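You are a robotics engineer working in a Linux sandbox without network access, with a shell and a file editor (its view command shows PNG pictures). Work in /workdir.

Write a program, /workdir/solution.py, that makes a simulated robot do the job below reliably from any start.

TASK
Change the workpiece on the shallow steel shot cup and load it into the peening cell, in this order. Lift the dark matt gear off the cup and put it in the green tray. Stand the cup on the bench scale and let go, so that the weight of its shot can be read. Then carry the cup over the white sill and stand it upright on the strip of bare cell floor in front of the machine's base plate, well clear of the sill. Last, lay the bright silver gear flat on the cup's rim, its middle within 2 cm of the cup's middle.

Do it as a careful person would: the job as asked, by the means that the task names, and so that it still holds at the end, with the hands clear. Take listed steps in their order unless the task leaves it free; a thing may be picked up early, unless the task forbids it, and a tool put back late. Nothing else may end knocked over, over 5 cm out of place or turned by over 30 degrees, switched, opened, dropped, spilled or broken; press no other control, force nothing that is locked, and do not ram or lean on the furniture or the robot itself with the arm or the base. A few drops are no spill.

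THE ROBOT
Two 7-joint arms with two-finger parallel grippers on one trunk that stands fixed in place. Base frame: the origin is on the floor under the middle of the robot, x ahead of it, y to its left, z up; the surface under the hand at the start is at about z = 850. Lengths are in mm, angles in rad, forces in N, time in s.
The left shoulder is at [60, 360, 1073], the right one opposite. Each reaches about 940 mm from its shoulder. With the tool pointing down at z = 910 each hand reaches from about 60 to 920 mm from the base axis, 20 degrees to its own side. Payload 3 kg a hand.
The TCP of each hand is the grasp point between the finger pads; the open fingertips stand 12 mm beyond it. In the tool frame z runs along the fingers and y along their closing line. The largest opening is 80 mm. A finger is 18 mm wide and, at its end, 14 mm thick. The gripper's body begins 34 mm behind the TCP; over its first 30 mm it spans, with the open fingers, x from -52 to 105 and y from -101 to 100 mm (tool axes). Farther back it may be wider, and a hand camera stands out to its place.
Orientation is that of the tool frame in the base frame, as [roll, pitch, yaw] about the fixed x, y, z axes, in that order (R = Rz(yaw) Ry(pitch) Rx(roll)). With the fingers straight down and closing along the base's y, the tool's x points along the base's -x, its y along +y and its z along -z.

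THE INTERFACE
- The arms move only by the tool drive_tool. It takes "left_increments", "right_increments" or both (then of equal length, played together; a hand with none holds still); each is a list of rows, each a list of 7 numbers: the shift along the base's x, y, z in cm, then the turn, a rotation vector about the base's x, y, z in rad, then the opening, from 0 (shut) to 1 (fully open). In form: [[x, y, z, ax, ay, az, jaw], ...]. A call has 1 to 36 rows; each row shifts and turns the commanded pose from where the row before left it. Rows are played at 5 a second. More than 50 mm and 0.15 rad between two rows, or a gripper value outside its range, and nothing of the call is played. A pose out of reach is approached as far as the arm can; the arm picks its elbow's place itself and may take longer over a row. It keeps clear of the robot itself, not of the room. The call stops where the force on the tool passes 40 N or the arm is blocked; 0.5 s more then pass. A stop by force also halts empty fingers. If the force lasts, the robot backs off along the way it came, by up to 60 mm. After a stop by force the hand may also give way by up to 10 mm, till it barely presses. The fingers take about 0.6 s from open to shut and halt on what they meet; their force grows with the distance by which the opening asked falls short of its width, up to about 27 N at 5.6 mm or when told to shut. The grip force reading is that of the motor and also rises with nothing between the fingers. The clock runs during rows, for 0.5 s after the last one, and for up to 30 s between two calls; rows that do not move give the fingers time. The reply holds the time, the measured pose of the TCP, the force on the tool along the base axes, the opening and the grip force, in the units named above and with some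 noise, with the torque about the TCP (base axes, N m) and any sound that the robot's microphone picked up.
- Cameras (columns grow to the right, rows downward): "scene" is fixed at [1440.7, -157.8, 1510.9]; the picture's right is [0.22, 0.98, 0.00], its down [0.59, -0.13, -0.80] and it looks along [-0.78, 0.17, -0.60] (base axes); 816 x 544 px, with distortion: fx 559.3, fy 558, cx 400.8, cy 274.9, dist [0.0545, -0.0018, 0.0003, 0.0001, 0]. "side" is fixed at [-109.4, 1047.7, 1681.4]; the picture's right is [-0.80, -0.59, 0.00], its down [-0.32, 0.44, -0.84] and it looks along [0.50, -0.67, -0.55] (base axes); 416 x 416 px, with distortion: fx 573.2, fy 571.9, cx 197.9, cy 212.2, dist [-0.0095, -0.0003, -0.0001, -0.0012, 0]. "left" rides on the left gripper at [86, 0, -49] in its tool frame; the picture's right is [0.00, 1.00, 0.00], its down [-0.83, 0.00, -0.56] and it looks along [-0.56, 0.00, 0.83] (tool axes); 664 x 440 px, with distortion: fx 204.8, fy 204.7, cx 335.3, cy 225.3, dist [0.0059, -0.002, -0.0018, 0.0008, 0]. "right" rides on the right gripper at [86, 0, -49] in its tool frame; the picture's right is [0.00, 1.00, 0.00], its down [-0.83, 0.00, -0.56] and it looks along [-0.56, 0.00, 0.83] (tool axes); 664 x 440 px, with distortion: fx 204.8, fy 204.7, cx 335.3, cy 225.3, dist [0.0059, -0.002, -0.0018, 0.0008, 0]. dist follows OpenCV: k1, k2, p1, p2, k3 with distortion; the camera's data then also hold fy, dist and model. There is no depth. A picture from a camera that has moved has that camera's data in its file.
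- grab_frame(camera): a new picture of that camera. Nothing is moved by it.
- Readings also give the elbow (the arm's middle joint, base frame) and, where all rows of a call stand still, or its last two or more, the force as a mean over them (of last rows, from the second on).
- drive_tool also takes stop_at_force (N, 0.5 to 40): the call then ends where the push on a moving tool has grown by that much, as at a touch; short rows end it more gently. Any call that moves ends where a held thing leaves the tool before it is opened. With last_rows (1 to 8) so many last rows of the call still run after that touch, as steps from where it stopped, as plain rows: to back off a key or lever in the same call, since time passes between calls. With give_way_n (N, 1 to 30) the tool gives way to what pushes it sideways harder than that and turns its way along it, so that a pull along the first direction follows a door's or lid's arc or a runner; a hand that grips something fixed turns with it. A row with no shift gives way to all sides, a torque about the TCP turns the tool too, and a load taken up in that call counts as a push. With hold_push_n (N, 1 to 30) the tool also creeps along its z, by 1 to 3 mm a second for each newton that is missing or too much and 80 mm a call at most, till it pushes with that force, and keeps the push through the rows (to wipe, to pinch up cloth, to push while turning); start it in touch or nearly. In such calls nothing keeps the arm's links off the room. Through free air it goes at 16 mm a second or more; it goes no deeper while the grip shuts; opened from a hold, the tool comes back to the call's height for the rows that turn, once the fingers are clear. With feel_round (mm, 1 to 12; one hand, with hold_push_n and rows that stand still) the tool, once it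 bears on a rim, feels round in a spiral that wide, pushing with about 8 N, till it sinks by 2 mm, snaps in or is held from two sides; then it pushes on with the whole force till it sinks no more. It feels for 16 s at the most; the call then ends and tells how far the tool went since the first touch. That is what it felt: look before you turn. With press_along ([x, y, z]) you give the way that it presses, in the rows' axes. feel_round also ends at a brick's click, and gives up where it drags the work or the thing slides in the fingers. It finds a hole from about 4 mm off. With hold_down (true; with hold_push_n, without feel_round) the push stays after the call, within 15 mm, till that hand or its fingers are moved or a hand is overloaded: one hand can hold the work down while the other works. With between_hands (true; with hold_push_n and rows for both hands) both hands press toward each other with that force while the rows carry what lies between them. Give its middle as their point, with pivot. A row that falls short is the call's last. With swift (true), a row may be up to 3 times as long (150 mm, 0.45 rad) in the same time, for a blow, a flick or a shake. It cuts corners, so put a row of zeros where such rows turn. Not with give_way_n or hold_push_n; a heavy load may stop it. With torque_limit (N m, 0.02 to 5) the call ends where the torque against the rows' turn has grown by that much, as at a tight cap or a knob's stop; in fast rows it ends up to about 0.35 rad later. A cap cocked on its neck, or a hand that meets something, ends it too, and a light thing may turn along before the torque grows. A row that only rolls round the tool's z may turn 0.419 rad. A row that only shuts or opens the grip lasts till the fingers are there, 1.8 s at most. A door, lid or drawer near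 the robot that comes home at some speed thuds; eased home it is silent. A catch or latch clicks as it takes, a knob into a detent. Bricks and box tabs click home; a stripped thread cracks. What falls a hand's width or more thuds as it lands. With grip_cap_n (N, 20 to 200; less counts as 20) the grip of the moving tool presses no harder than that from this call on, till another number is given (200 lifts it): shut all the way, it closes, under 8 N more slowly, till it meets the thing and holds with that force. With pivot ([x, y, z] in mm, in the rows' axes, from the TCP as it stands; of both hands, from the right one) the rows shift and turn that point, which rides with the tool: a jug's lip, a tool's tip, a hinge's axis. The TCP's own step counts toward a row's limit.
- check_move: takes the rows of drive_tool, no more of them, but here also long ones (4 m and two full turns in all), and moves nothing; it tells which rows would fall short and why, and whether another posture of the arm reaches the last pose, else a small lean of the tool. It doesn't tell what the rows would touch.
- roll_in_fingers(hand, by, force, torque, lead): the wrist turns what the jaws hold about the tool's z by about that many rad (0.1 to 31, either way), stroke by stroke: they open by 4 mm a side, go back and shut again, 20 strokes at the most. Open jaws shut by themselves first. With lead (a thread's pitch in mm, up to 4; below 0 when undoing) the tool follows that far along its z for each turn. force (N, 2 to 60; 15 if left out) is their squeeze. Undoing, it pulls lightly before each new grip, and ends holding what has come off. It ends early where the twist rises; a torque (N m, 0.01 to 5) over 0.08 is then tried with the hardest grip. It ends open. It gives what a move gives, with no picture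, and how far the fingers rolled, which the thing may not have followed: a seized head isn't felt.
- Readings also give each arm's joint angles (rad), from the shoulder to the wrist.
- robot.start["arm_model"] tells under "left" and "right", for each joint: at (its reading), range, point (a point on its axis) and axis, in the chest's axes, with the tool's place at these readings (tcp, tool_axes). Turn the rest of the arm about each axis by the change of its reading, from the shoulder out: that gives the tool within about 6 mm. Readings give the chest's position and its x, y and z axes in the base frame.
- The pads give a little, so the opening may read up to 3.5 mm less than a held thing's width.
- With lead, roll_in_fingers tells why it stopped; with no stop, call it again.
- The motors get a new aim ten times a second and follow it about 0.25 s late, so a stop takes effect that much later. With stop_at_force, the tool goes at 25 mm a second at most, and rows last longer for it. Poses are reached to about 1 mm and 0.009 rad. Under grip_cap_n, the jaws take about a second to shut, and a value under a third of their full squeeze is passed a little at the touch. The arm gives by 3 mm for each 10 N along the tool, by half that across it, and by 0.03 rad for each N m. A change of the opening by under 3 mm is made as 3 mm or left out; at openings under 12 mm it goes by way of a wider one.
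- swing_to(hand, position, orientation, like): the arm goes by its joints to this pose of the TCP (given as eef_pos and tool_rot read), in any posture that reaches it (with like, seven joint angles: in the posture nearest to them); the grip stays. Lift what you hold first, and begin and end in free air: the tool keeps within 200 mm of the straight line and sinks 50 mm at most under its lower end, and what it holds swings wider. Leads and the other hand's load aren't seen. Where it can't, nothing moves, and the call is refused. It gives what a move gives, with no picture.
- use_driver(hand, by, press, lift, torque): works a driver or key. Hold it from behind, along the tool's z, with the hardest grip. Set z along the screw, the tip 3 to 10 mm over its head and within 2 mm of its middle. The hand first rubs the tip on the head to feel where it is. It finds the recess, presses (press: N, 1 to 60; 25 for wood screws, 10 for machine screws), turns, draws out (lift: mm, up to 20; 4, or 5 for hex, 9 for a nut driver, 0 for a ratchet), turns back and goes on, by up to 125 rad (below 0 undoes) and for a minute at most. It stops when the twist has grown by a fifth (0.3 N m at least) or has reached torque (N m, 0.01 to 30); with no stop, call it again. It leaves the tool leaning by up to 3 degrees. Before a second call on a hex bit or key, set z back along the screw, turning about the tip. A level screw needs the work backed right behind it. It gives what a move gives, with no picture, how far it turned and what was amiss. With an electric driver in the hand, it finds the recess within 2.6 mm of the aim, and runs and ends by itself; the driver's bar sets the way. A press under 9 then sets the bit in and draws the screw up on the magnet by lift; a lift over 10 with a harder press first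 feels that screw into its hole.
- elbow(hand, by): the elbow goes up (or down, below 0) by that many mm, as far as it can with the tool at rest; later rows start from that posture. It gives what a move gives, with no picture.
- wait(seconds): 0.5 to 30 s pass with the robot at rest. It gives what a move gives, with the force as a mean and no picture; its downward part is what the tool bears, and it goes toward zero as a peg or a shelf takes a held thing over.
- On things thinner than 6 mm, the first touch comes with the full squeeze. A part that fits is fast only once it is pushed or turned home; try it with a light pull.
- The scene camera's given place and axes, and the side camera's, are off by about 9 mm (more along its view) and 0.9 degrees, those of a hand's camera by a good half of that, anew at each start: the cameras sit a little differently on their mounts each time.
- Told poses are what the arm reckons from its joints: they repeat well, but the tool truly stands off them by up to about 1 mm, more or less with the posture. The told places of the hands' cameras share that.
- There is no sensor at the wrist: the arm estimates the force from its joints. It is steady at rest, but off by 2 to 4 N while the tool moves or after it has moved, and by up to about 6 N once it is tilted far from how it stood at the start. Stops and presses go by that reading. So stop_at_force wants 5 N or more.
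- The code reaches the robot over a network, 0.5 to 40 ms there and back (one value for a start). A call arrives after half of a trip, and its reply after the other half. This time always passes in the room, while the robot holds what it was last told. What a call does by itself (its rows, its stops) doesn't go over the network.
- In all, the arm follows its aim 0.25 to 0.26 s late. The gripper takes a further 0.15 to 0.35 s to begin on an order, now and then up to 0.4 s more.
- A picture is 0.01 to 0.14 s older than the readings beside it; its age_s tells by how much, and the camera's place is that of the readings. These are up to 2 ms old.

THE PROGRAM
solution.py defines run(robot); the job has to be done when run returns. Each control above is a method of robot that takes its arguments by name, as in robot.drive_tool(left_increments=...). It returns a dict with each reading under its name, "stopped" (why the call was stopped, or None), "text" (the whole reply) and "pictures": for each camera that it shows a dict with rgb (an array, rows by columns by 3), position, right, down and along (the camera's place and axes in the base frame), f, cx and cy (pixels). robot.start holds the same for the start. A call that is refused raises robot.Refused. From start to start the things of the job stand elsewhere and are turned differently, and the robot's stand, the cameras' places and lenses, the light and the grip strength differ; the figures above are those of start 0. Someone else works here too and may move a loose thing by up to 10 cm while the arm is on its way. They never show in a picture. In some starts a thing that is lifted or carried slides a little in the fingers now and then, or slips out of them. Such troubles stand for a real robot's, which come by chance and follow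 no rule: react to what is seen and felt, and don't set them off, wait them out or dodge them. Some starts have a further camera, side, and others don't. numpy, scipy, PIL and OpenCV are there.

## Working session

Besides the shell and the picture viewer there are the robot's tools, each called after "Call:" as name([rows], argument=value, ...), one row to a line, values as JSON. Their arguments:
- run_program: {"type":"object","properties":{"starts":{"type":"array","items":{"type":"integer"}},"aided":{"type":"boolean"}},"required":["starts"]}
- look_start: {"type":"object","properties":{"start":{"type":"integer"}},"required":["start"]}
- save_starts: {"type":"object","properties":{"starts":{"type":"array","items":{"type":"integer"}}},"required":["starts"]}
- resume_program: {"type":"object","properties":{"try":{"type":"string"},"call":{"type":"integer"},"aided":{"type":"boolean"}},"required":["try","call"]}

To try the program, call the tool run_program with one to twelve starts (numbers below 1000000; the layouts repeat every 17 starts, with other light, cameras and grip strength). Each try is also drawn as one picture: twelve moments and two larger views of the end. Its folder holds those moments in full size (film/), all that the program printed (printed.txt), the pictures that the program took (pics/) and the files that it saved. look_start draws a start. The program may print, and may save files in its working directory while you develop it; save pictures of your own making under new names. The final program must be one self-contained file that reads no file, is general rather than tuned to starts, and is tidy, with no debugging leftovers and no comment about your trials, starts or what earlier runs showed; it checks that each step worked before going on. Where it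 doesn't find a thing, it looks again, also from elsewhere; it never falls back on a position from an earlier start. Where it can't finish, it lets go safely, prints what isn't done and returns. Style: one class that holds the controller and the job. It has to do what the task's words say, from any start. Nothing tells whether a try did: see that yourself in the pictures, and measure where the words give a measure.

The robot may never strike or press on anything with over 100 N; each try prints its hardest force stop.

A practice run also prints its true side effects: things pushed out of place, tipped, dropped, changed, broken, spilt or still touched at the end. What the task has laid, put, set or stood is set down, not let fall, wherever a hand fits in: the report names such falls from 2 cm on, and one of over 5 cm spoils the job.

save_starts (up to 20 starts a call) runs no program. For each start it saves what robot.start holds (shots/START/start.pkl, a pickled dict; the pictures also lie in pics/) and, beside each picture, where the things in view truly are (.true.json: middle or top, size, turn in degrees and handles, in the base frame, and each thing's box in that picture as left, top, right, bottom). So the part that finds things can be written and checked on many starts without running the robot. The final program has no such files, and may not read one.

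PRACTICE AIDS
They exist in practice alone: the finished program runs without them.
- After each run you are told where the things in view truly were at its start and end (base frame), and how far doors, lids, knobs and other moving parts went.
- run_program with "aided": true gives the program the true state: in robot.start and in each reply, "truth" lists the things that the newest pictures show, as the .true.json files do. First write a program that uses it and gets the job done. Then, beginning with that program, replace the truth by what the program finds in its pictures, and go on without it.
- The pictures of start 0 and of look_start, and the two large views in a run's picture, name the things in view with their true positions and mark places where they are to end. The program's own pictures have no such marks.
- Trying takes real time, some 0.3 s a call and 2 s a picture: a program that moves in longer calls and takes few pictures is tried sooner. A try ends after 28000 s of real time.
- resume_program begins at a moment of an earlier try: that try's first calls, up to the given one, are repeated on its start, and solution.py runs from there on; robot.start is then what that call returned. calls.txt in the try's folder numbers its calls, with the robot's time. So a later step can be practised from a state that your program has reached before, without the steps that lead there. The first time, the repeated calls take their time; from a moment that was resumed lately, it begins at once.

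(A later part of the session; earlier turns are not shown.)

```bash
cd /workdir && for f in geo.py vis.py t2.py t3.py t4.py t6.py t7.py t8.py mont.py; do echo "#### $f"; cat $f; done
```

```text
#### geo.py
import numpy as np, cv2, pickle, json, glob
from scipy.spatial.transform import Rotation as Rot
def load(s): return pickle.load(open(f'shots/{s}/start.pkl','rb'))
def truth(s):
    out={}
    for f in glob.glob(f'shots/{s}/pics/*.true.json'):
        for t in json.load(open(f))['things']:
            if 'centre' in t or t['name']=='cell floor': out[t['name']]=t
    return out
def project(p,P):
    d=np.asarray(P,float)-p['position']
    z=d@p['along']; z=np.where(z>1,z,np.nan)
    x=d@p['right']/z; y=d@p['down']/z
    k1,k2,p1,p2,k3=p.get('dist',[0]*5)
    r2=x*x+y*y; g=1+r2*(k1+r2*(k2+r2*k3))
    u=x*g+2*p1*x*y+p2*(r2+2*x*x); v=y*g+p1*(r2+2*y*y)+2*p2*x*y
    u=np.where(r2<5,u,np.nan)
    return np.stack([p['cx']+p['f']*u,p['cy']+p.get('fy',p['f'])*v],-1)
def ortho(p,x0,x1,y0,y1,z,res):
    xs=np.arange(x0,x1,res); ys=np.arange(y0,y1,res)
    X,Y=np.meshgrid(xs,ys,indexing='ij')
    uv=np.nan_to_num(project(p,np.stack([X,Y,np.full_like(X,z)],-1)),nan=-10).astype(np.float32)
    return cv2.remap(p['rgb'],uv[...,0],uv[...,1],cv2.INTER_CUBIC)
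def grid(im,x0,y0,res,step=100):
    im=im.copy()
    for x in range(int(np.ceil(x0/step))*step,int(x0+im.shape[0]*res),step):
        r=int((x-x0)/res); im[r,::4]=(255,0,0); cv2.putText(im,str(x),(2,r-2),0,0.4,(255,255,0),1)
    for y in range(int(np.ceil(y0/step))*step,int(y0+im.shape[1]*res),step):
        c=int((y-y0)/res); im[::4,c]=(255,0,0); cv2.putText(im,str(y),(c+2,10),0,0.4,(255,255,0),1)
    return im
def pic(path):
    p=json.load(open(path+'.json'))
    for k in ('position','right','down','along','dist'): p[k]=np.array(p[k],float)
    p['rgb']=cv2.imread(path+'.png')[...,::-1].copy()
    return p
def tile(ims,cols):
    h=max(i.shape[0] for i in ims); w=max(i.shape[1] for i in ims)
    rows=(len(ims)+cols-1)//cols
    M=np.zeros((rows*h,cols*w,3),np.uint8)
    for k,i in enumerate(ims):
        if i.ndim==2: i=np.dstack([i]*3)
        M[(k//cols)*h:(k//cols)*h+i.shape[0],(k%cols)*w:(k%cols)*w+i.shape[1]]=i
    return M
def save(f,im): cv2.imwrite(f,np.ascontiguousarray(im[...,::-1]))
def getlog(d):
    L=pickle.load(open(d+'/log.pkl','rb'))
    for e in L:
        e['pic']['rgb']=cv2.imdecode(e['pic']['rgb'],1)
        e['T']={t['name']:t for t in e.get('truth',[]) if 'centre' in t or t['name']=='cell floor'}
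    return L
#### vis.py
from geo import *
from scipy import fft as sfft, ndimage as ndi
def field(im,ok,res,blur,eps):
    f=cv2.GaussianBlur(np.log(im.astype(np.float32)+20),(0,0),blur/res)
    g=(cv2.Sobel(f,cv2.CV_32F,0,1,ksize=3)+1j*cv2.Sobel(f,cv2.CV_32F,1,0,ksize=3))/(8*res)
    return ((g*g).mean(2)/((abs(g)**2).mean(2)+eps**2)*ok).astype(np.complex64)
def orth(p,x0,x1,y0,y1,z,res):
    xs=np.arange(x0,x1,res); ys=np.arange(y0,y1,res)
    X,Y=np.meshgrid(xs,ys,indexing='ij')
    uv=np.nan_to_num(project(p,np.stack([X,Y,np.full_like(X,z)],-1)),nan=-10).astype(np.float32)
    h,w=p['rgb'].shape[:2]
    ok=(uv[...,0]>2)&(uv[...,0]<w-3)&(uv[...,1]>2)&(uv[...,1]<h-3)
    return cv2.remap(p['rgb'],uv[...,0],uv[...,1],cv2.INTER_CUBIC,borderMode=cv2.BORDER_REPLICATE),ok
def outline(pts,step):
    pts=np.r_[pts,pts[:1]]; s=np.r_[0,np.cumsum(abs(np.diff(pts)))]
    t=np.linspace(0,s[-1],int(s[-1]/step)+1); q=np.interp(t,s,pts.real)+1j*np.interp(t,s,pts.imag)
    d=np.diff(q); return (q[1:]+q[:-1])/2, 1j*d/abs(d)
def circle(r,c=0): return c+r*np.exp(2j*np.pi*np.arange(90)/90)
def gear_pts():
    tooth=np.array([16.5*np.exp(-1.85j/16.5),18.3*np.exp(-1.5j/18.3),20.5*np.exp(-.65j/20.5),20.5*np.exp(.65j/20.5),18.3*np.exp(1.5j/18.3),16.5*np.exp(1.85j/16.5)])
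    return (tooth[None]*np.exp(2j*np.pi*np.arange(18)/18)[:,None]).ravel()
def shape(parts,step):
    P=[];N=[];W=[]
    for pts,w in parts:
        p,n=outline(pts,step); P.append(p);N.append(n);W.append(np.full(len(p),w/len(p)))
    return np.concatenate(P),np.concatenate(N),np.concatenate(W)
def sweep(F,res,sh,turns):
    P,N,W=sh; pad=int(abs(P).max()/res)+2
    size=[sfft.next_fast_len(n+pad) for n in F.shape]
    FF=sfft.fft2(F,size); best=np.full(F.shape,-9.); arg=np.zeros(F.shape)
    for a in turns:
        p=P*np.exp(1j*a)/res; K=np.zeros(size,np.complex64)
        np.add.at(K,(np.rint(p.real).astype(int),np.rint(p.imag).astype(int)),W*(N*np.exp(1j*a))**2)
        S=sfft.ifft2(FF*np.conj(sfft.fft2(K))).real[:F.shape[0],:F.shape[1]]
        m=S>best; best[m]=S[m]; arg[m]=a
    return best,arg
def peaks(S,rad,n):
    S=S.copy(); out=[]
    for _ in range(n):
        i,j=np.unravel_index(S.argmax(),S.shape); out.append((i,j,S[i,j])); cv2.circle(S,(int(j),int(i)),int(rad),-9,-1)
    return out
from scipy.optimize import minimize, least_squares
GEAR=shape([(gear_pts(),.75),(circle(5),.25)],0.3)
CUP=shape([(circle(20),.45),(circle(16.6),.55)],0.5)
def pin(p,c,z,sh,turns,reach=14):
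    res=.4; h=reach+26
    im,ok=orth(p,c[0]-h,c[0]+h,c[1]-h,c[1]+h,z,res)
    F=field(im,ok,res,.5,.015); best=None
    for k in (.94,1,1.06):
        S,A=sweep(F,res,(sh[0]*k,sh[1],sh[2]),turns)
        m=int(26/res); S=S[m:-m,m:-m]; i,j=np.unravel_index(S.argmax(),S.shape)
        if best is None or S[i,j]>best[0]: best=(S[i,j],(i+m)*res,(j+m)*res,k,A[i+m,j+m])
    F2=field(im,ok,res,.4,.07)
    def fit(v,F):
        t=np.exp(1j*v[3]/20); q=(sh[0]*t*v[2]/20+v[0]+1j*v[1])/res
        return (ndi.map_coordinates(F,[q.real,q.imag],order=1)*np.conj(sh[1]*t)**2).real@sh[2]
    v0=np.array([best[1],best[2],best[3]*20,best[4]*20])
    v=minimize(lambda v:-fit(v,F2),v0,method='Nelder-Mead',options=dict(initial_simplex=np.r_[[v0],v0+.6*np.eye(4)],xatol=.02,fatol=1e-4)).x
    return np.array([c[0]-h+v[0],c[1]-h+v[1],z]),v[2]/20,fit(v,F)
def axes(p): return np.array([p['right'],p['down'],p['along']]).T
def corrected(p,cal):
    A=axes(p); q=dict(p); q['position']=p['position']+A@cal[:3]
    q['right'],q['down'],q['along']=(A@Rot.from_rotvec(cal[3:]).as_matrix()).T
    return q
#### t2.py
from vis import *
import time,sys
blur,eps,wh=map(float,sys.argv[1:4])
G=shape([(gear_pts(),1-wh),(circle(5),wh)],0.3)
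items=[]
for d in sorted(glob.glob('runs/00[34]*')):
    for e in getlog(d):
        if e['tag']=='survey': items.append((d[-7:],e['pic'],e['T']))
for s in range(20):
    d=load(s)
    for h in ('left','right'): items.append((s,d['pictures'][h],truth(s)))
res=1.
pos=[];neg=[]
for tag,p,T in items:
    t0=time.time()
    c=p['position']; x0=int(c[0]-180); y0=int(c[1]-380)
    im,ok=orth(p,x0,x0+440,y0,y0+760,867.,res)
    S,A=sweep(field(im,ok,res,blur,eps),res,G,np.radians([0,5,10,15]))
    pk=peaks(S,30,4); o=[]
    for n in ('matt gear','bright gear'):
        if n not in T: continue
        g=np.array(T[n]['centre'])+[0,0,5]; g=c+(g-c)*(867-c[2])/(g[2]-c[2]); i,j=int(g[0]-x0),int(g[1]-y0)
        if 22<i<418 and 22<j<738 and ok[i-22:i+22,j-22:j+22].all():
            v=S[i-15:i+15,j-15:j+15].max(); pos.append(v); o.append((n[0],round(v,2),int(np.linalg.norm(g-c))))
        if -20<i<460 and -20<j<780: cv2.circle(S,(j,i),30,-9,-1)
    i,j,v=peaks(S,30,1)[0]; neg.append(v)
    if len(sys.argv)>4: print(tag,o,'neg',round(v,2),(x0+i,y0+j),round(time.time()-t0,2))
print(sys.argv[1:],'pos',np.round(np.percentile(pos,[0,5,10,25,50]),2),'neg',np.round(np.percentile(neg,[50,90,100]),2))
#### t3.py
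from vis import *
import sys,time
np.set_printoptions(precision=2,suppress=True,linewidth=200)
for d in sys.argv[1:]:
    L=getlog(d); obs=[]
    for e in L:
        w=e['tag'].split(' ',1)
        n='matt gear' if w[0]=='calib' else 'shot cup' if e['tag']=='over cup' else w[1] if w[0] in('pre','put') else None
        if n is None or n not in e['T']: continue
        t=e['T'][n]; c=np.array([*t['centre'][:2],t['foot_top_z'][1]]); p=e['pic']
        t0=time.time()
        q,k,sc=pin(p,c,c[2],CUP if 'cup' in n else GEAR,[0] if 'cup' in n else np.radians(np.arange(0,20,2.5)))
        obs.append((e,n,c,axes(p).T@(q-p['position'])/k,sc,k,q))
    def resid(cal,O,pts):
        r=[]
        for (e,n,c,v,*_),P in zip(O,pts):
            q=corrected(e['pic'],cal); ray=axes(q)@v; err=q['position']+ray-P; u=ray/np.linalg.norm(ray)
            r+=list((err-(err@u)*u*.75)/.5)
        return np.r_[r,cal[:3]/4,cal[3:]/.007]
    O=[o for o in obs if o[0]['tag'] in('calib','pre matt gear')]
    s=least_squares(lambda x:resid(x[:6],O,[x[6:]]*len(O)),np.r_[np.zeros(6),O[0][2]],x_scale='jac')
    print(d,'free z: cal',s.x[:3],np.degrees(s.x[3:6]),'gear err',s.x[6:]-O[0][2],'cost',round(s.cost,2))
    s=least_squares(lambda x:resid(x[:6],O,[np.r_[x[6:],874]]*len(O)),np.r_[np.zeros(6),O[0][2][:2]],x_scale='jac')
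    print(d,'known z: cal',s.x[:3],np.degrees(s.x[3:6]),'gear err',s.x[6:]-O[0][2][:2],'cost',round(s.cost,2))
    cal={'right':s.x[:6]}
    O=[o for o in obs if o[0]['hand']=='left']
    if O:
        s=least_squares(lambda x:resid(x,O,[o[2] for o in O]),np.zeros(6),x_scale='jac'); cal['left']=s.x; print('left',s.x[:3],np.degrees(s.x[3:]))
    for e,n,c,v,sc,k,q0 in obs:
        q=corrected(e['pic'],cal[e['hand']]); ray=axes(q)@v; P=q['position']+ray; Q=q['position']+ray*(c[2]-q['position'][2])/ray[2]
        print('  ',e['hand'][0],e['tag'].ljust(16),'score %.2f k %.3f'%(sc,k),'raw',(q0-c)[:2],'plane',(Q-c)[:2],'z %.1f'%(P-c)[2])
#### t4.py
from vis import *
def line_scores(p,x0,x1,z,res,kern,y0,y1):
    pass
def sill(p,z):
    c=p['position']; res=2.; x0=c[0]-40; y0=c[1]-600
    im,ok=orth(p,x0,x0+560,y0,y0+1200,z,res)
    g=np.log(im.astype(np.float32)+10); w=g[...,:2].mean(2)+ (g[...,1]-g[...,2])
    sat=g.max(2)-g.min(2)
    a=cv2.blur(w,(5,3)); sh=lambda m,k:np.roll(m,-k,0)
    step=np.minimum(sh(a,-3),sh(a,-9))-np.maximum(sh(a,3),sh(a,8))
    good=ok&sh(ok,-12)&sh(ok,10)&(sh(sat,-3)<.3)
    e=np.clip(step/.12,-.5,1)*good+.3*np.clip(sh(a,-1)-sh(a,1),-.3,.3)*good; e[:12]=0; e[-12:]=0
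    best=None; H,W=e.shape
    for sl in np.arange(-.05,.051,.005):
        s=cv2.warpAffine(e.astype(np.float32),np.float32([[1,0,0],[sl,1,-sl*W/2]]),(W,H),flags=cv2.INTER_LINEAR|cv2.WARP_INVERSE_MAP).sum(1)*res
        if best is None or s.max()>best[0]: best=(s.max(),x0+s.argmax()*res,sl,s)
    s=best[3].copy(); i=s.argmax(); s[max(0,i-10):i+10]=0
    return best[:3]+(s.max(),)
if __name__=='__main__':
    rows=[]
    items=[]
    for d in sorted(glob.glob('runs/00[34]*')):
        L=getlog(d); c=[e['T']['cell floor']['top'] for e in L if 'cell floor' in e['T']][0]
        items+=[(d[-7:],e['pic'],c) for e in L if e['tag']=='cell']
    for s in range(20):
        d=load(s); items+=[(s,d['pictures'][h],truth(s)['cell floor']['top']) for h in ('left','right')]
    items+=[('near',pic('runs/002_start0/pics/%s_right'%n),[878,30]) for n in ('067','070','004','006')]
    o=[]
    for tag,p,c in items:
        sc,x,sl,sec=sill(p,880.)
        t=(x-p['position'][0])/(p['position'][2]-880)
        if sc>300 and abs(x-c[0]+120)<25: rows.append((t,x-c[0]))
        o.append('%s %d/%d %.0f t%.1f'%(tag,sc,sec,x-c[0],t))
    print(' | '.join(o))
    rows=np.array(rows); print(np.polyfit(rows[:,0],rows[:,1],1))
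#### t6.py
from vis import *
from t4 import sill
def plate(p,xs):
    res=2.; x0=xs+120; y0=p['position'][1]-800
    im,ok=orth(p,x0,x0+400,y0,y0+1600,850.,res)
    g=np.log(im.astype(np.float32)+10); a=cv2.blur(g.mean(2),(7,5)); sh=lambda m,k:np.roll(m,-k,0)
    before=np.minimum(sh(a,-14),sh(a,-24)); flat=abs(sh(a,-14)-sh(a,-24))
    dark=np.minimum(before,sh(a,12)+.05)-a-flat
    e=np.where(ok&sh(ok,12),np.clip(dark/.05,0,1),0)-.5
    e=cv2.dilate(e.astype(np.float32),np.ones((5,1)))
    cs=np.cumsum(e,1); gain=cs-np.minimum.accumulate(cs,1); gain[:25]=0; gain[120:]=0
    i,j=np.unravel_index(gain.argmax(),gain.shape); k=cs[i,:j+1].argmin()
    blue=((g[...,2]-g[...,0])>.5)&ok; blue[:i]=0
    by=y0+np.nonzero(blue)[1]*res
    return gain[i,j]*res,x0+i*res,y0+k*res,y0+j*res,by
for d in sorted(glob.glob('runs/004*')):
    L=getlog(d); c=[e['T']['cell floor']['top'] for e in L if 'cell floor' in e['T']][0]
    P=[e['pic'] for e in L if e['tag']=='cell']
    S=[sill(p,888.) for p in P]; xs=max(S)[1]
    o='%s sill %.0f'%(d[-7:],xs-c[0])
    for p in P:
        sc,x,ya,yb,by=plate(p,xs)
        o+=' | %d x %.0f y %.0f..%.0f blue n%d %s'%(sc,x-c[0],ya-c[1],yb-c[1],len(by),np.percentile(by,[5,50,95]).round()-c[1] if len(by) else '')
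    print(o)
#### t7.py
from vis import *
import time,sys
def rrect(a,b,r,c=0):
    return c+np.concatenate([s*(a/2-r)+1j*t*(b/2-r)+r*np.exp(1j*(k*np.pi/2+np.linspace(0,np.pi/2,7))) for k,(s,t) in enumerate([(1,1),(-1,1),(-1,-1),(1,-1)])])
SCALE=shape([(rrect(170,220,19),.6),(rrect(61,24,1,-86j),.25),(circle(9,55-85j),.15)],1.)
TRAY=shape([(rrect(250,115,8),1)],1.)
res=2.5
if __name__=='__main__':
  for d in sorted(glob.glob('runs/00[34]*')):
    L=getlog(d); T={}
    for e in L[:6]: T.update(e['T'])
    o=d[-7:]
    for e in L:
        if e['tag'] not in ('survey','over scale'): continue
        p=e['pic']; c=p['position']; x0=150; y0=c[1]-450; t0=time.time()
        im,ok=orth(p,x0,x0+560,y0,y0+900,868.,res)
        F=field(im,ok,res,2.,.004); F=cv2.GaussianBlur(F.real,(0,0),.7)+1j*cv2.GaussianBlur(F.imag,(0,0),.7)
        S,A=sweep(F.astype(np.complex64),res,SCALE,np.radians(np.arange(0,360,3)))
        i,j,v=peaks(S,30,1)[0]; t=T['bench scale']; er=np.array([x0+i*res,y0+j*res])-t['centre'][:2]
        o+=' | %.2f '%v+('(%.0f %.0f %.0f)'%(*er,(np.degrees(A[i,j])-t['yaw']+180)%360-180) if abs(er).max()<30 else 'XX')
    print(o,round(time.time()-t0,2))
#### t8.py
from vis import *
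np.set_printoptions(precision=2,suppress=True,linewidth=220)
cals={'runs/003_start0':np.r_[3.13,-3.4,1.28,np.radians([.08,.15,-.12])]}
rs=np.arange(15,21.6,.4); print(' '*16,rs)
for d,cal in cals.items():
    for e in getlog(d):
        if e['tag'] in ('pre shot cup','put shot cup','over cup'):
            t=e['T']['shot cup']; z=t['foot_top_z'][1]; p=corrected(e['pic'],cal)
            q,k,sc=pin(p,t['centre'],z,CUP,[0])
            im,ok=orth(p,q[0]-30,q[0]+30,q[1]-30,q[1]+30,z,.25); F=field(im,ok,.25,.3,.1)
            u=np.exp(1j*np.linspace(0,2*np.pi,180))
            print(e['tag'].ljust(16),np.array([(ndi.map_coordinates(F,[120+r*u.real*4,120+r*u.imag*4],order=1)*np.conj(u)**2).real.mean() for r in rs]))
for d in sorted(glob.glob('runs/00[34]*')):
    L=getlog(d); T={}
    for e in L[:6]: T.update(e['T'])
    o=d[-7:]
    for e,names in ((L[5],('finished parts tray',)),(L[2],('raw parts tray','nail brush','bench scale'))):
        p=e['pic']; im,ok=orth(p,300,600,p['position'][1]-300,p['position'][1]+300,860.,4); g=np.log(im[ok]+10.); wb=np.median(g-g.mean(1,keepdims=True),0)
        o+=' wb %s'%wb
        for n in names:
            c=np.array(T[n]['centre']); im,ok=orth(p,c[0]-8,c[0]+8,c[1]-8,c[1]+8,c[2]+(12 if 'brush' in n else 0),2)
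            g=np.median(np.log(im.reshape(-1,3)+10.),0)-wb; o+=' %s G%.2f B%.2f'%(n[:3],g[1]-(g[0]+g[2])/2,g[2]-g[0])
        if 'bench scale' in names:
            t=T['bench scale']; c=t['centre'][0]+1j*t['centre'][1]-86j*np.exp(1j*np.radians(t['yaw']))
            im,ok=orth(p,c.real-9,c.real+9,c.imag-9,c.imag+9,868,1); g=np.log(im.reshape(-1,3)+10.)-wb; o+=' lcd G%.2f'%np.median(g[:,1]-(g[:,0]+g[:,2])/2)
    print(o)
#### mont.py
import sys,cv2,numpy as np
out=sys.argv[1]; cols=int(sys.argv[2]); sc=float(sys.argv[3]); fs=sys.argv[4:]
ims=[]
for f in fs:
    im=cv2.imread(f); im=cv2.resize(im,None,fx=sc,fy=sc,interpolation=cv2.INTER_AREA if sc<1 else cv2.INTER_CUBIC)
    cv2.putText(im,f[-34:],(4,14),0,0.45,(0,255,255),1); ims.append(im)
h=max(i.shape[0] for i in ims); w=max(i.shape[1] for i in ims)
rows=(len(ims)+cols-1)//cols
M=np.zeros((rows*h,cols*w,3),np.uint8)
for k,i in enumerate(ims):
    M[(k//cols)*h:(k//cols)*h+i.shape[0],(k%cols)*w:(k%cols)*w+i.shape[1]]=i
cv2.imwrite(out,M)
```

View /workdir/start0/pics/000_scene.png

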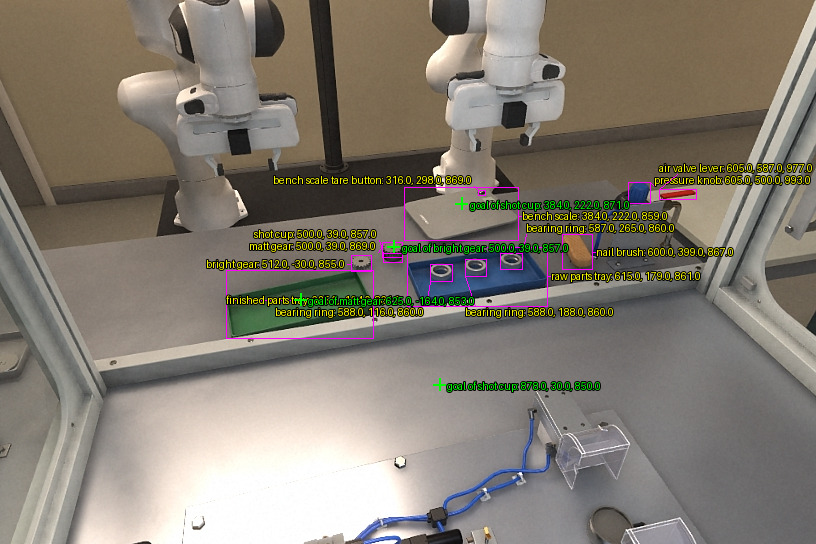

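```bash
cd /workdir && cat summ.py && python3 summ.py | head -120; ls runs; ls runs/003_start0; cat solution.py; nproc
```

```text
import pickle,json,glob,sys,os
for s in sorted(int(x) for x in os.listdir('shots')):
    d=pickle.load(open(f'shots/{s}/start.pkl','rb'))
    print('== start',s,list(d['pictures']), 'L',d['left_eef_pos'],'R',d['right_eef_pos'],'chest',d['chest position'], 'scene',d['pictures']['scene']['position'], d['pictures']['scene']['f'], d['pictures']['left']['f'])
    seen={}
    for f in glob.glob(f'shots/{s}/pics/*.true.json'):
        for t in json.load(open(f))['things']:
            key=(t['name'],tuple(t.get('centre',t.get('top'))))
            seen[key]=t
    for k,t in sorted(seen.items()):
        if k[0] in ('pressure gauge needle','air valve lever','bearing ring'): continue
        print('   ',k[0],k[1],t.get('size'),t.get('yaw'))
== start 0 ['scene', 'right', 'left', 'side'] L [559.6, 227.7, 1110.3] R [463.4, -220.5, 1070.7] chest [0.0, -0.1, 1073.1] scene [1440.7 -157.8 1510.9] 559.3 204.8
    bench scale (384.0, 222.0, 859.0) [170.0, 220.0, 18.0] -171.0
    bench scale tare button (316.0, 298.0, 869.0) None None
    bright gear (512.0, -30.0, 855.0) [41.0, 41.0, 10.0] -26.0
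    cell floor (878.0, 30.0, 850.0) [800.0, 184.0] -90.0
    finished parts tray (625.0, -164.0, 853.0) [234.0, 99.0] -84.0
    finished parts tray (625.0, -164.0, 861.0) [250.0, 115.0, 22.0] -84.0
    matt gear (500.0, 39.0, 869.0) [41.0, 41.0, 10.0] -90.0
    nail brush (600.0, 399.0, 867.0) [95.0, 36.0, 34.0] -10.0
    pressure knob (605.0, 500.0, 993.0) None None
    raw parts tray (615.0, 179.0, 861.0) [250.0, 115.0, 22.0] -90.0
    shot cup (500.0, 39.0, 857.0) [40.0, 40.0, 14.0] -90.0
== start 1 ['scene', 'right', 'left', 'side'] L [663.1, 220.3, 1103.8] R [482.2, -329.9, 1157.7] chest [0.1, -0.0, 1073.0] scene [1659.3 -174.1 1754.2] 724.0 204.8
    bench scale (359.0, 134.0, 859.0) [170.0, 220.0, 18.0] -162.0
    bench scale tare button (280.0, 199.0, 869.0) None None
    bright gear (291.0, -323.0, 855.0) [41.0, 41.0, 10.0] 137.0
    cell floor (828.0, -20.0, 850.0) [800.0, 184.0] -90.0
    finished parts tray (379.0, -175.0, 853.0) [234.0, 99.0] -155.0
    finished parts tray (379.0, -175.0, 861.0) [250.0, 115.0, 22.0] -155.0
    matt gear (450.0, -32.0, 869.0) [41.0, 41.0, 10.0] -90.0
    nail brush (550.0, 328.0, 867.0) [95.0, 36.0, 34.0] -10.0
    near chamber shell (1009.0, 105.0, 937.0) None None
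    pressure knob (555.0, 450.0, 993.0) None None
    raw parts tray (565.0, 108.0, 861.0) [250.0, 115.0, 22.0] -90.0
    shot cup (450.0, -32.0, 857.0) [40.0, 40.0, 14.0] -90.0
== start 2 ['scene', 'right', 'left', 'side'] L [661.3, 112.4, 1083.9] R [449.3, -265.9, 1079.6] chest [-0.0, 0.0, 1073.0] scene [ 237.7 1054.7 1836.5] 724.0 204.8
    bench scale (397.0, 102.0, 859.0) [170.0, 220.0, 18.0] 165.0
    bench scale tare button (366.0, 199.0, 869.0) None None
    bright gear (477.0, -210.0, 855.0) [41.0, 41.0, 10.0] 180.0
    cell floor (878.0, 30.0, 850.0) [800.0, 184.0] -90.0
    finished parts tray (525.0, -331.0, 853.0) [234.0, 99.0] -13.0
    finished parts tray (525.0, -331.0, 861.0) [250.0, 115.0, 22.0] -13.0
    matt gear (500.0, -112.0, 869.0) [41.0, 41.0, 10.0] -90.0
    nail brush (600.0, 248.0, 867.0) [95.0, 36.0, 34.0] -10.0
    near chamber shell (1059.0, 155.0, 937.0) None None
    pressure knob (605.0, 500.0, 993.0) None None
    raw parts tray (615.0, 28.0, 861.0) [250.0, 115.0, 22.0] -90.0
    shot cup (500.0, -112.0, 857.0) [40.0, 40.0, 14.0] -90.0
== start 3 ['scene', 'right', 'left', 'side'] L [615.9, 30.0, 1121.9] R [434.5, -348.5, 1051.0] chest [0.1, -0.1, 1073.1] scene [ 366.5  797.8 1516.9] 619.3 204.8
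    bench scale (401.0, 149.0, 859.0) [170.0, 220.0, 18.0] 115.0
    bench scale tare button (455.0, 235.0, 869.0) None None
    bright gear (338.0, -292.0, 855.0) [41.0, 41.0, 10.0] 85.0
    cell floor (878.0, 30.0, 850.0) [800.0, 184.0] -90.0
    finished parts tray (515.0, -469.0, 853.0) [234.0, 99.0] 156.0
    finished parts tray (515.0, -469.0, 861.0) [250.0, 115.0, 22.0] 156.0
    matt gear (500.0, -204.0, 869.0) [41.0, 41.0, 10.0] -90.0
    nail brush (600.0, 156.0, 867.0) [95.0, 36.0, 34.0] -10.0
    raw parts tray (615.0, -64.0, 861.0) [250.0, 115.0, 22.0] -90.0
    shot cup (500.0, -204.0, 857.0) [40.0, 40.0, 14.0] -90.0
    test disc (617.0, -685.0, 856.0) [42.0, 41.0, 5.0] -93.0
    test disc (653.0, -636.0, 856.0) [42.0, 41.0, 5.0] -105.0
== start 4 ['scene', 'right', 'left', 'side'] L [598.6, -30.9, 1106.0] R [374.6, -557.5, 1059.9] chest [-0.1, 0.0, 1072.9] scene [ 477.7  755.7 1486.1] 551.9 204.8
    bench scale (368.0, -120.0, 859.0) [170.0, 220.0, 18.0] -98.0
    bright gear (444.0, -598.0, 855.0) [41.0, 41.0, 10.0] -66.0
    cell floor (828.0, -20.0, 850.0) [800.0, 184.0] -90.0
    finished parts tray (468.0, -485.0, 853.0) [234.0, 99.0] -174.0
    finished parts tray (468.0, -485.0, 861.0) [250.0, 115.0, 22.0] -174.0
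    matt gear (450.0, -289.0, 869.0) [41.0, 41.0, 10.0] -90.0
    nail brush (550.0, 71.0, 867.0) [95.0, 36.0, 34.0] -10.0
    raw parts tray (565.0, -149.0, 861.0) [250.0, 115.0, 22.0] -90.0
    shot cup (450.0, -289.0, 857.0) [40.0, 40.0, 14.0] -90.0
    test disc (567.0, -735.0, 856.0) [42.0, 41.0, 5.0] -93.0
    test disc (603.0, -784.0, 856.0) [42.0, 41.0, 5.0] -81.0
    test disc (603.0, -686.0, 856.0) [42.0, 41.0, 5.0] -105.0
    test disc tray (585.0, -760.0, 859.0) [210.0, 100.0, 18.0] -90.0
== start 5 ['scene', 'right', 'left', 'side'] L [533.8, 243.9, 1085.8] R [604.4, -268.6, 1049.7] chest [-0.1, -0.2, 1073.1] scene [ 363.8 1085.5 1273.9] 724.0 204.8
    bench scale (328.0, 207.0, 859.0) [170.0, 220.0, 18.0] 8.0
    bench scale tare button (394.0, 129.0, 869.0) None None
    bright gear (306.0, -205.0, 855.0) [41.0, 41.0, 10.0] 27.0
    cell floor (828.0, 80.0, 850.0) [800.0, 184.0] -90.0
    finished parts tray (460.0, -161.0, 853.0) [234.0, 99.0] 68.0
    finished parts tray (460.0, -161.0, 861.0) [250.0, 115.0, 22.0] 68.0
    matt gear (398.0, 10.0, 869.0) [41.0, 41.0, 10.0] -90.0
    nail brush (498.0, 370.0, 867.0) [95.0, 36.0, 34.0] -10.0
    pressure knob (555.0, 550.0, 993.0) None None
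    raw parts tray (513.0, 150.0, 861.0) [250.0, 115.0, 22.0] -90.0
    shot cup (398.0, 10.0, 857.0) [40.0, 40.0, 14.0] -90.0
    test disc (603.0, -586.0, 856.0) [42.0, 41.0, 5.0] -105.0
== start 6 ['scene', 'right', 'left', 'side'] L [431.9, 297.6, 1091.2] R [595.8, -29.3, 1114.7] chest [-0.0, -0.1, 1073.1] scene [1080.9  762.2 1809.1] 443.9 204.8
    bench scale (355.0, 327.0, 859.0) [170.0, 220.0, 18.0] -83.0
    bench scale tare button (277.0, 262.0, 869.0) None None
    bright gear (332.0, -165.0, 855.0) [41.0, 41.0, 10.0] -60.0
    cell floor (828.0, 380.0, 850.0) [800.0, 184.0] -90.0
    finished parts tray (494.0, 52.0, 853.0) [234.0, 99.0] -5.0
    finished parts tray (494.0, 52.0, 861.0) [250.0, 115.0, 22.0] -5.0
    main switch (841.0, -295.0, 961.0) None None
    matt gear (450.0, 156.0, 869.0) [41.0, 41.0, 10.0] -90.0
    nail brush (550.0, 516.0, 867.0) [95.0, 36.0, 34.0] -10.0
    raw parts tray (565.0, 296.0, 861.0) [250.0, 115.0, 22.0] -90.0
    shot cup (450.0, 156.0, 857.0) [40.0, 40.0, 14.0] -90.0
    start button (783.0, -295.0, 925.0) None None
    test disc (603.0, -286.0, 856.0) [42.0, 41.0, 5.0] -105.0
== start 7 ['scene', 'right', 'left', 'side'] L [598.5, 180.2, 1123.2] R [538.4, -343.2, 1071.8] chest [-0.0, -0.0, 1073.0] scene [1299.8  355.9 1520.4] 619.2 204.8
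    bench scale (369.0, 189.0, 859.0) [170.0, 220.0, 18.0] 173.0
    bright gear (461.0, -185.0, 855.0) [41.0, 41.0, 10.0] -54.0
    cell floor (828.0, 80.0, 850.0) [800.0, 184.0] -90.0
    finished parts tray (536.0, -396.0, 853.0) [234.0, 99.0] -124.0
    finished parts tray (536.0, -396.0, 861.0) [250.0, 115.0, 22.0] -124.0
    matt gear (450.0, -44.0, 869.0) [41.0, 41.0, 10.0] -90.0
    nail brush (550.0, 316.0, 867.0) [95.0, 36.0, 34.0] -10.0
    raw parts tray (565.0, 96.0, 861.0) [250.0, 115.0, 22.0] -90.0
    shot cup (450.0, -44.0, 857.0) [40.0, 40.0, 14.0] -90.0
    start button (783.0, -595.0, 925.0) None None
    test disc (567.0, -635.0, 856.0) [42.0, 41.0, 5.0] -93.0
    test disc (603.0, -586.0, 856.0) [42.0, 41.0, 5.0] -105.0
    test disc tray (585.0, -660.0, 859.0) [210.0, 100.0, 18.0] -90.0
== start 8 ['scene', 'right', 'left', 'side'] L [407.1, 54.5, 1068.2] R [593.6, -362.4, 1055.8] chest [0.0, -0.1, 1073.0] scene [1085.1  403.4 1688.2] 494.8 204.8
    bench scale (356.0, 183.0, 859.0) [170.0, 220.0, 18.0] 103.0
    bench scale tare button (428.0, 256.0, 869.0) None None
    bright gear (326.0, -316.0, 855.0) [41.0, 41.0, 10.0] 1.0
    cell floor (828.0, 30.0, 850.0) [800.0, 184.0] -90.0
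    finished parts tray (536.0, -379.0, 853.0) [234.0, 99.0] 95.0
    finished parts tray (536.0, -379.0, 861.0) [250.0, 115.0, 22.0] 95.0
    matt gear (450.0, -100.0, 869.0) [41.0, 41.0, 10.0] -90.0
    nail brush (550.0, 260.0, 867.0) [95.0, 36.0, 34.0] -10.0
    raw parts tray (565.0, 40.0, 861.0) [250.0, 115.0, 22.0] -90.0
    shot cup (450.0, -100.0, 857.0) [40.0, 40.0, 14.0] -90.0
    start button (783.0, -645.0, 925.0) None None
    test disc (567.0, -685.0, 856.0) [42.0, 41.0, 5.0] -93.0
    test disc (603.0, -636.0, 856.0) [42.0, 41.0, 5.0] -105.0
002_start0
003_start0
003_start15
003_start16
004_start35
004_start37
004_start38
004_start39
004_start40
004_start43
004_start44
004_start45
004_start47
004_start49
calls.txt
film
film.png
log.pkl
pics
printed.txt
solution.py
import numpy as np, pickle, cv2
def print(*a): open('log.txt','a').write(' '.join(map(str,a))+'\n')
from scipy.spatial.transform import Rotation as Rot
DOWN=np.diag([-1.,1,-1])
SIDE={'left':-1,'right':1}
def ori(yaw,tilt): return Rot.from_euler('ZY',[yaw,tilt]).as_matrix()@DOWN
def fwd(yaw): return np.array([np.cos(yaw),np.sin(yaw)])
class C:
    def __init__(s,robot):
        s.r=robot; s.st=robot.start; s.jaw={'left':80.,'right':80.}
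        s.truth={}; s.note(robot.start); s.log=[]
        s.aim={h:np.array([*s.st[h+'_eef_pos'],0,0]) for h in SIDE}
        s.sh={'left':np.array([60,360,1073.]),'right':np.array([60,-360,1073.])}
        s.B=850.
    def note(s,r):
        for t in r.get('truth',[]):
            if 'centre' in t or t['name']=='cell floor': s.truth[t['name']]=t
    def T(s,n): t=s.truth[n]; return np.array(t.get('centre',t.get('top')))
    def pose(s,h): return np.array(s.st[h+'_eef_pos']),Rot.from_euler('xyz',s.st[h+'_tool_rot']).as_matrix()
    def az(s,h,p): d=np.array(p[:2])-s.sh[h][:2]; return np.arctan2(d[1],d[0])
    def stretch(s,h,q):
        z=ori(q[3],q[4])[:,2]; d=np.array(q[:3])-207*z-s.sh[h]; a=d@z
        return np.hypot(a,np.linalg.norm(d-a*z)-88)
    def go(s,goals,speed=200,ease=True,**k):
        n=1
        for h,q in goals.items():
            d=np.array(q)-s.aim[h]
            n=max(n,np.linalg.norm(d[:3])/(speed/5),np.linalg.norm(d[3:])/0.14)
        n=int(np.ceil(n*(1.3 if ease else 1)))+(1 if ease else 0)
        w=np.minimum(np.minimum(np.arange(n)+1,np.arange(n)[::-1]+1),max(1,min(4,n//5+1))) if ease else np.ones(n)
        t=np.r_[0,np.cumsum(w)]/w.sum()
        rows={}
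        for h,q in goals.items():
            P=s.aim[h]+t[:,None]*(np.array(q)-s.aim[h])
            rows[h]=[[*map(float,(b[:3]-a[:3])/10),*map(float,Rot.from_matrix(ori(*b[3:])@ori(*a[3:]).T).as_rotvec()),s.jaw[h]/80] for a,b in zip(P,P[1:])]
        for i in range(0,n,36):
            r=s.r.drive_tool(**{h+'_increments':v[i:i+36] for h,v in rows.items()},**k); s.st=r
            if r['stopped']: break
        for h,q in goals.items():
            p,R=s.pose(h)
            s.aim[h]=np.array(q,float)
            e=Rot.from_matrix(R@ori(*q[3:]).T).as_rotvec()
            print(r['clock'],h,np.round(q,2),'err',np.round(p-q[:3],1),np.round(e,3),'F',r[h+'_ft_force'],'w',r[h+'_grip_width'],r[h+'_finger_force'],'str',round(s.stretch(h,q)),r[h+'_joint angles'],r['stopped'],[l for l in r['text'].split('\n') if 'sound' in l or 'short' in l or 'heard' in l])
            if r['stopped']:
                yaw=np.arctan2(-R[0,1],R[1,1]); yaw=q[3]+(yaw-q[3]+np.pi)%(2*np.pi)-np.pi
                s.aim[h]=np.array([*p,yaw if abs(yaw-q[3])>.02 else q[3],q[4]])
        return r['stopped']
    def to(s,h,xy=None,z=None,yaw=None,tilt=None,**k):
        q=s.aim[h].copy()
        if xy is not None: q[:2]=xy[:2]
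        for i,v in ((2,z),(3,yaw),(4,tilt)):
            if v is not None: q[i]=v
        return s.go({h:q},**k)
    def grip(s,h,w):
        s.jaw[h]=w; s.st=s.r.drive_tool(**{h+'_increments':[[0,0,0,0,0,0,w/80]]})
        print('  grip',h,w,s.st[h+'_grip_width'],s.st[h+'_finger_force'],s.st[h+'_ft_force'])
        return s.st[h+'_grip_width']
    def look(s,h,tag):
        r=s.r.grab_frame(camera=h); s.note(r); p=dict(r['pictures'][h])
        p['rgb']=cv2.imencode('.png',p['rgb'])[1]
        s.log.append(dict(tag=tag,hand=h,pic=p,pose=s.pose(h),aim=s.aim[h].copy(),truth=r['truth'],width=s.st[h+'_grip_width'],clock=s.st['clock']))
        print('  look',tag,{t['name']:(t['centre'],t['tilt']) for t in r['truth'] if t['name'] in ('matt gear','bright gear','shot cup') })
    def view(s,h,p,top,yaw,tilt,tag,height=125,ahead=45):
        c=ori(yaw,tilt)@[86,0,-49]
        q=[*(np.array(p[:2])-ahead*fwd(yaw)-c[:2]),top+height-c[2],yaw,tilt]
        if s.aim[h][2]<q[2]-5: s.to(h,z=q[2])
        s.go({h:q}); s.look(h,tag)
    def tips(s,tilt): return 12*np.cos(tilt)+9*np.sin(tilt)
    def choose_yaw(s,h,name,tilt,prefer=0):
        p=s.T(name)[:2]; best=None
        for rho in np.arange(-1.4,3.2,0.1):
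            yaw=s.az(h,p)+SIDE[h]*rho
            st=s.stretch(h,[*p,900,yaw,tilt])
            if not 250<st<700: continue
            y=fwd(yaw+np.pi/2); pts=np.array([p+a*y+b*fwd(yaw) for a in (-44,-30,30,44) for b in (-9,9)])
            d=25
            for n,t in s.truth.items():
                if 'size' not in t or n=='cell floor' or np.linalg.norm(s.T(n)[:2]-p)<10: continue
                if 'gear' in n or 'cup' in n or 'ring' in n: d=min(d,np.linalg.norm(pts-s.T(n)[:2],axis=1).min()-21); continue
                a=np.radians(t['yaw']); l=np.abs((pts-s.T(n)[:2])@np.array([fwd(a),fwd(a+np.pi/2)]).T)-np.array(t['size'][:2])/2
                d=min(d,l.max(1).min())
            sc=d-4*abs(yaw-prefer)
            if best is None or sc>best[0]: best=(sc,yaw,d)
        print('  yaw',best); return best[1]
    def pick(s,h,name,tilt,up,touch=False):
        hh=14 if 'cup' in name else 10
        yaw=s.choose_yaw(h,name,tilt); s.jaw[h]=56
        for i in range(3):
            p=s.T(name); s.view(h,p,p[2]+hh/2,yaw,tilt,'pre '+name)
            if np.linalg.norm(s.T(name)-p)<3: break
            print('MOVED',name,p,s.T(name)); yaw=s.choose_yaw(h,name,tilt)
        p=s.T(name); foot=p[2]-hh/2; t=s.tips(tilt)
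        s.to(h,p,foot+hh+t+8)
        if touch:
            s.to(h,z=s.B+t+5,stop_at_force=8,speed=25,ease=False); s.to(h,z=s.B+t-6,stop_at_force=7,speed=8,ease=False)
            s.to(h,z=foot+t+up,speed=60)
        else: s.to(h,z=foot+t+up,stop_at_force=8,speed=25,ease=False)
        s.grip(h,0); s.below=t+up
        s.to(h,z=max(s.B+40,foot+20)+s.below,speed=80); s.look(h,'held '+name)
    def place(s,h,p,z,name):
        s.to(h,p,speed=100)
        s.to(h,z=z+s.below+6,stop_at_force=8,speed=25,ease=False); s.to(h,z=z+s.below-6,stop_at_force=7,speed=8,ease=False)
        s.grip(h,54); s.to(h,z=z+s.below+40,speed=100)
        q=s.aim[h]; s.view(h,p,z+(14 if 'cup' in name else 10),q[3],q[4],'put '+name)
    def park(s,h):
        s.to(h,z=max(1060,s.aim[h][2])); s.go({h:[380,-SIDE[h]*520,1120,0,0]},speed=240)
    def job(s):
        t=np.radians(20); b=np.radians(-15)
        s.go({'left':[520,240,1160,0,b],'right':[520,-200,1160,0,b]},speed=240); s.look('left','cell'); s.look('right','cell')
        s.go({'left':[480,120,1070,0,t],'right':[480,-460,1070,0,t]},speed=240); s.look('left','survey'); s.look('right','survey')
        s.go({'left':[440,360,1080,0,t],'right':[480,-170,1070,0,t]},speed=240); s.look('left','survey'); s.look('right','survey')
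def run(robot):
    c=C(robot)
    try: c.job()
    finally: pickle.dump(c.log,open('log.pkl','wb'))
2Exception ignored on flushing sys.stdout:
BrokenPipeError: [Errno 32] Broken pipe
```

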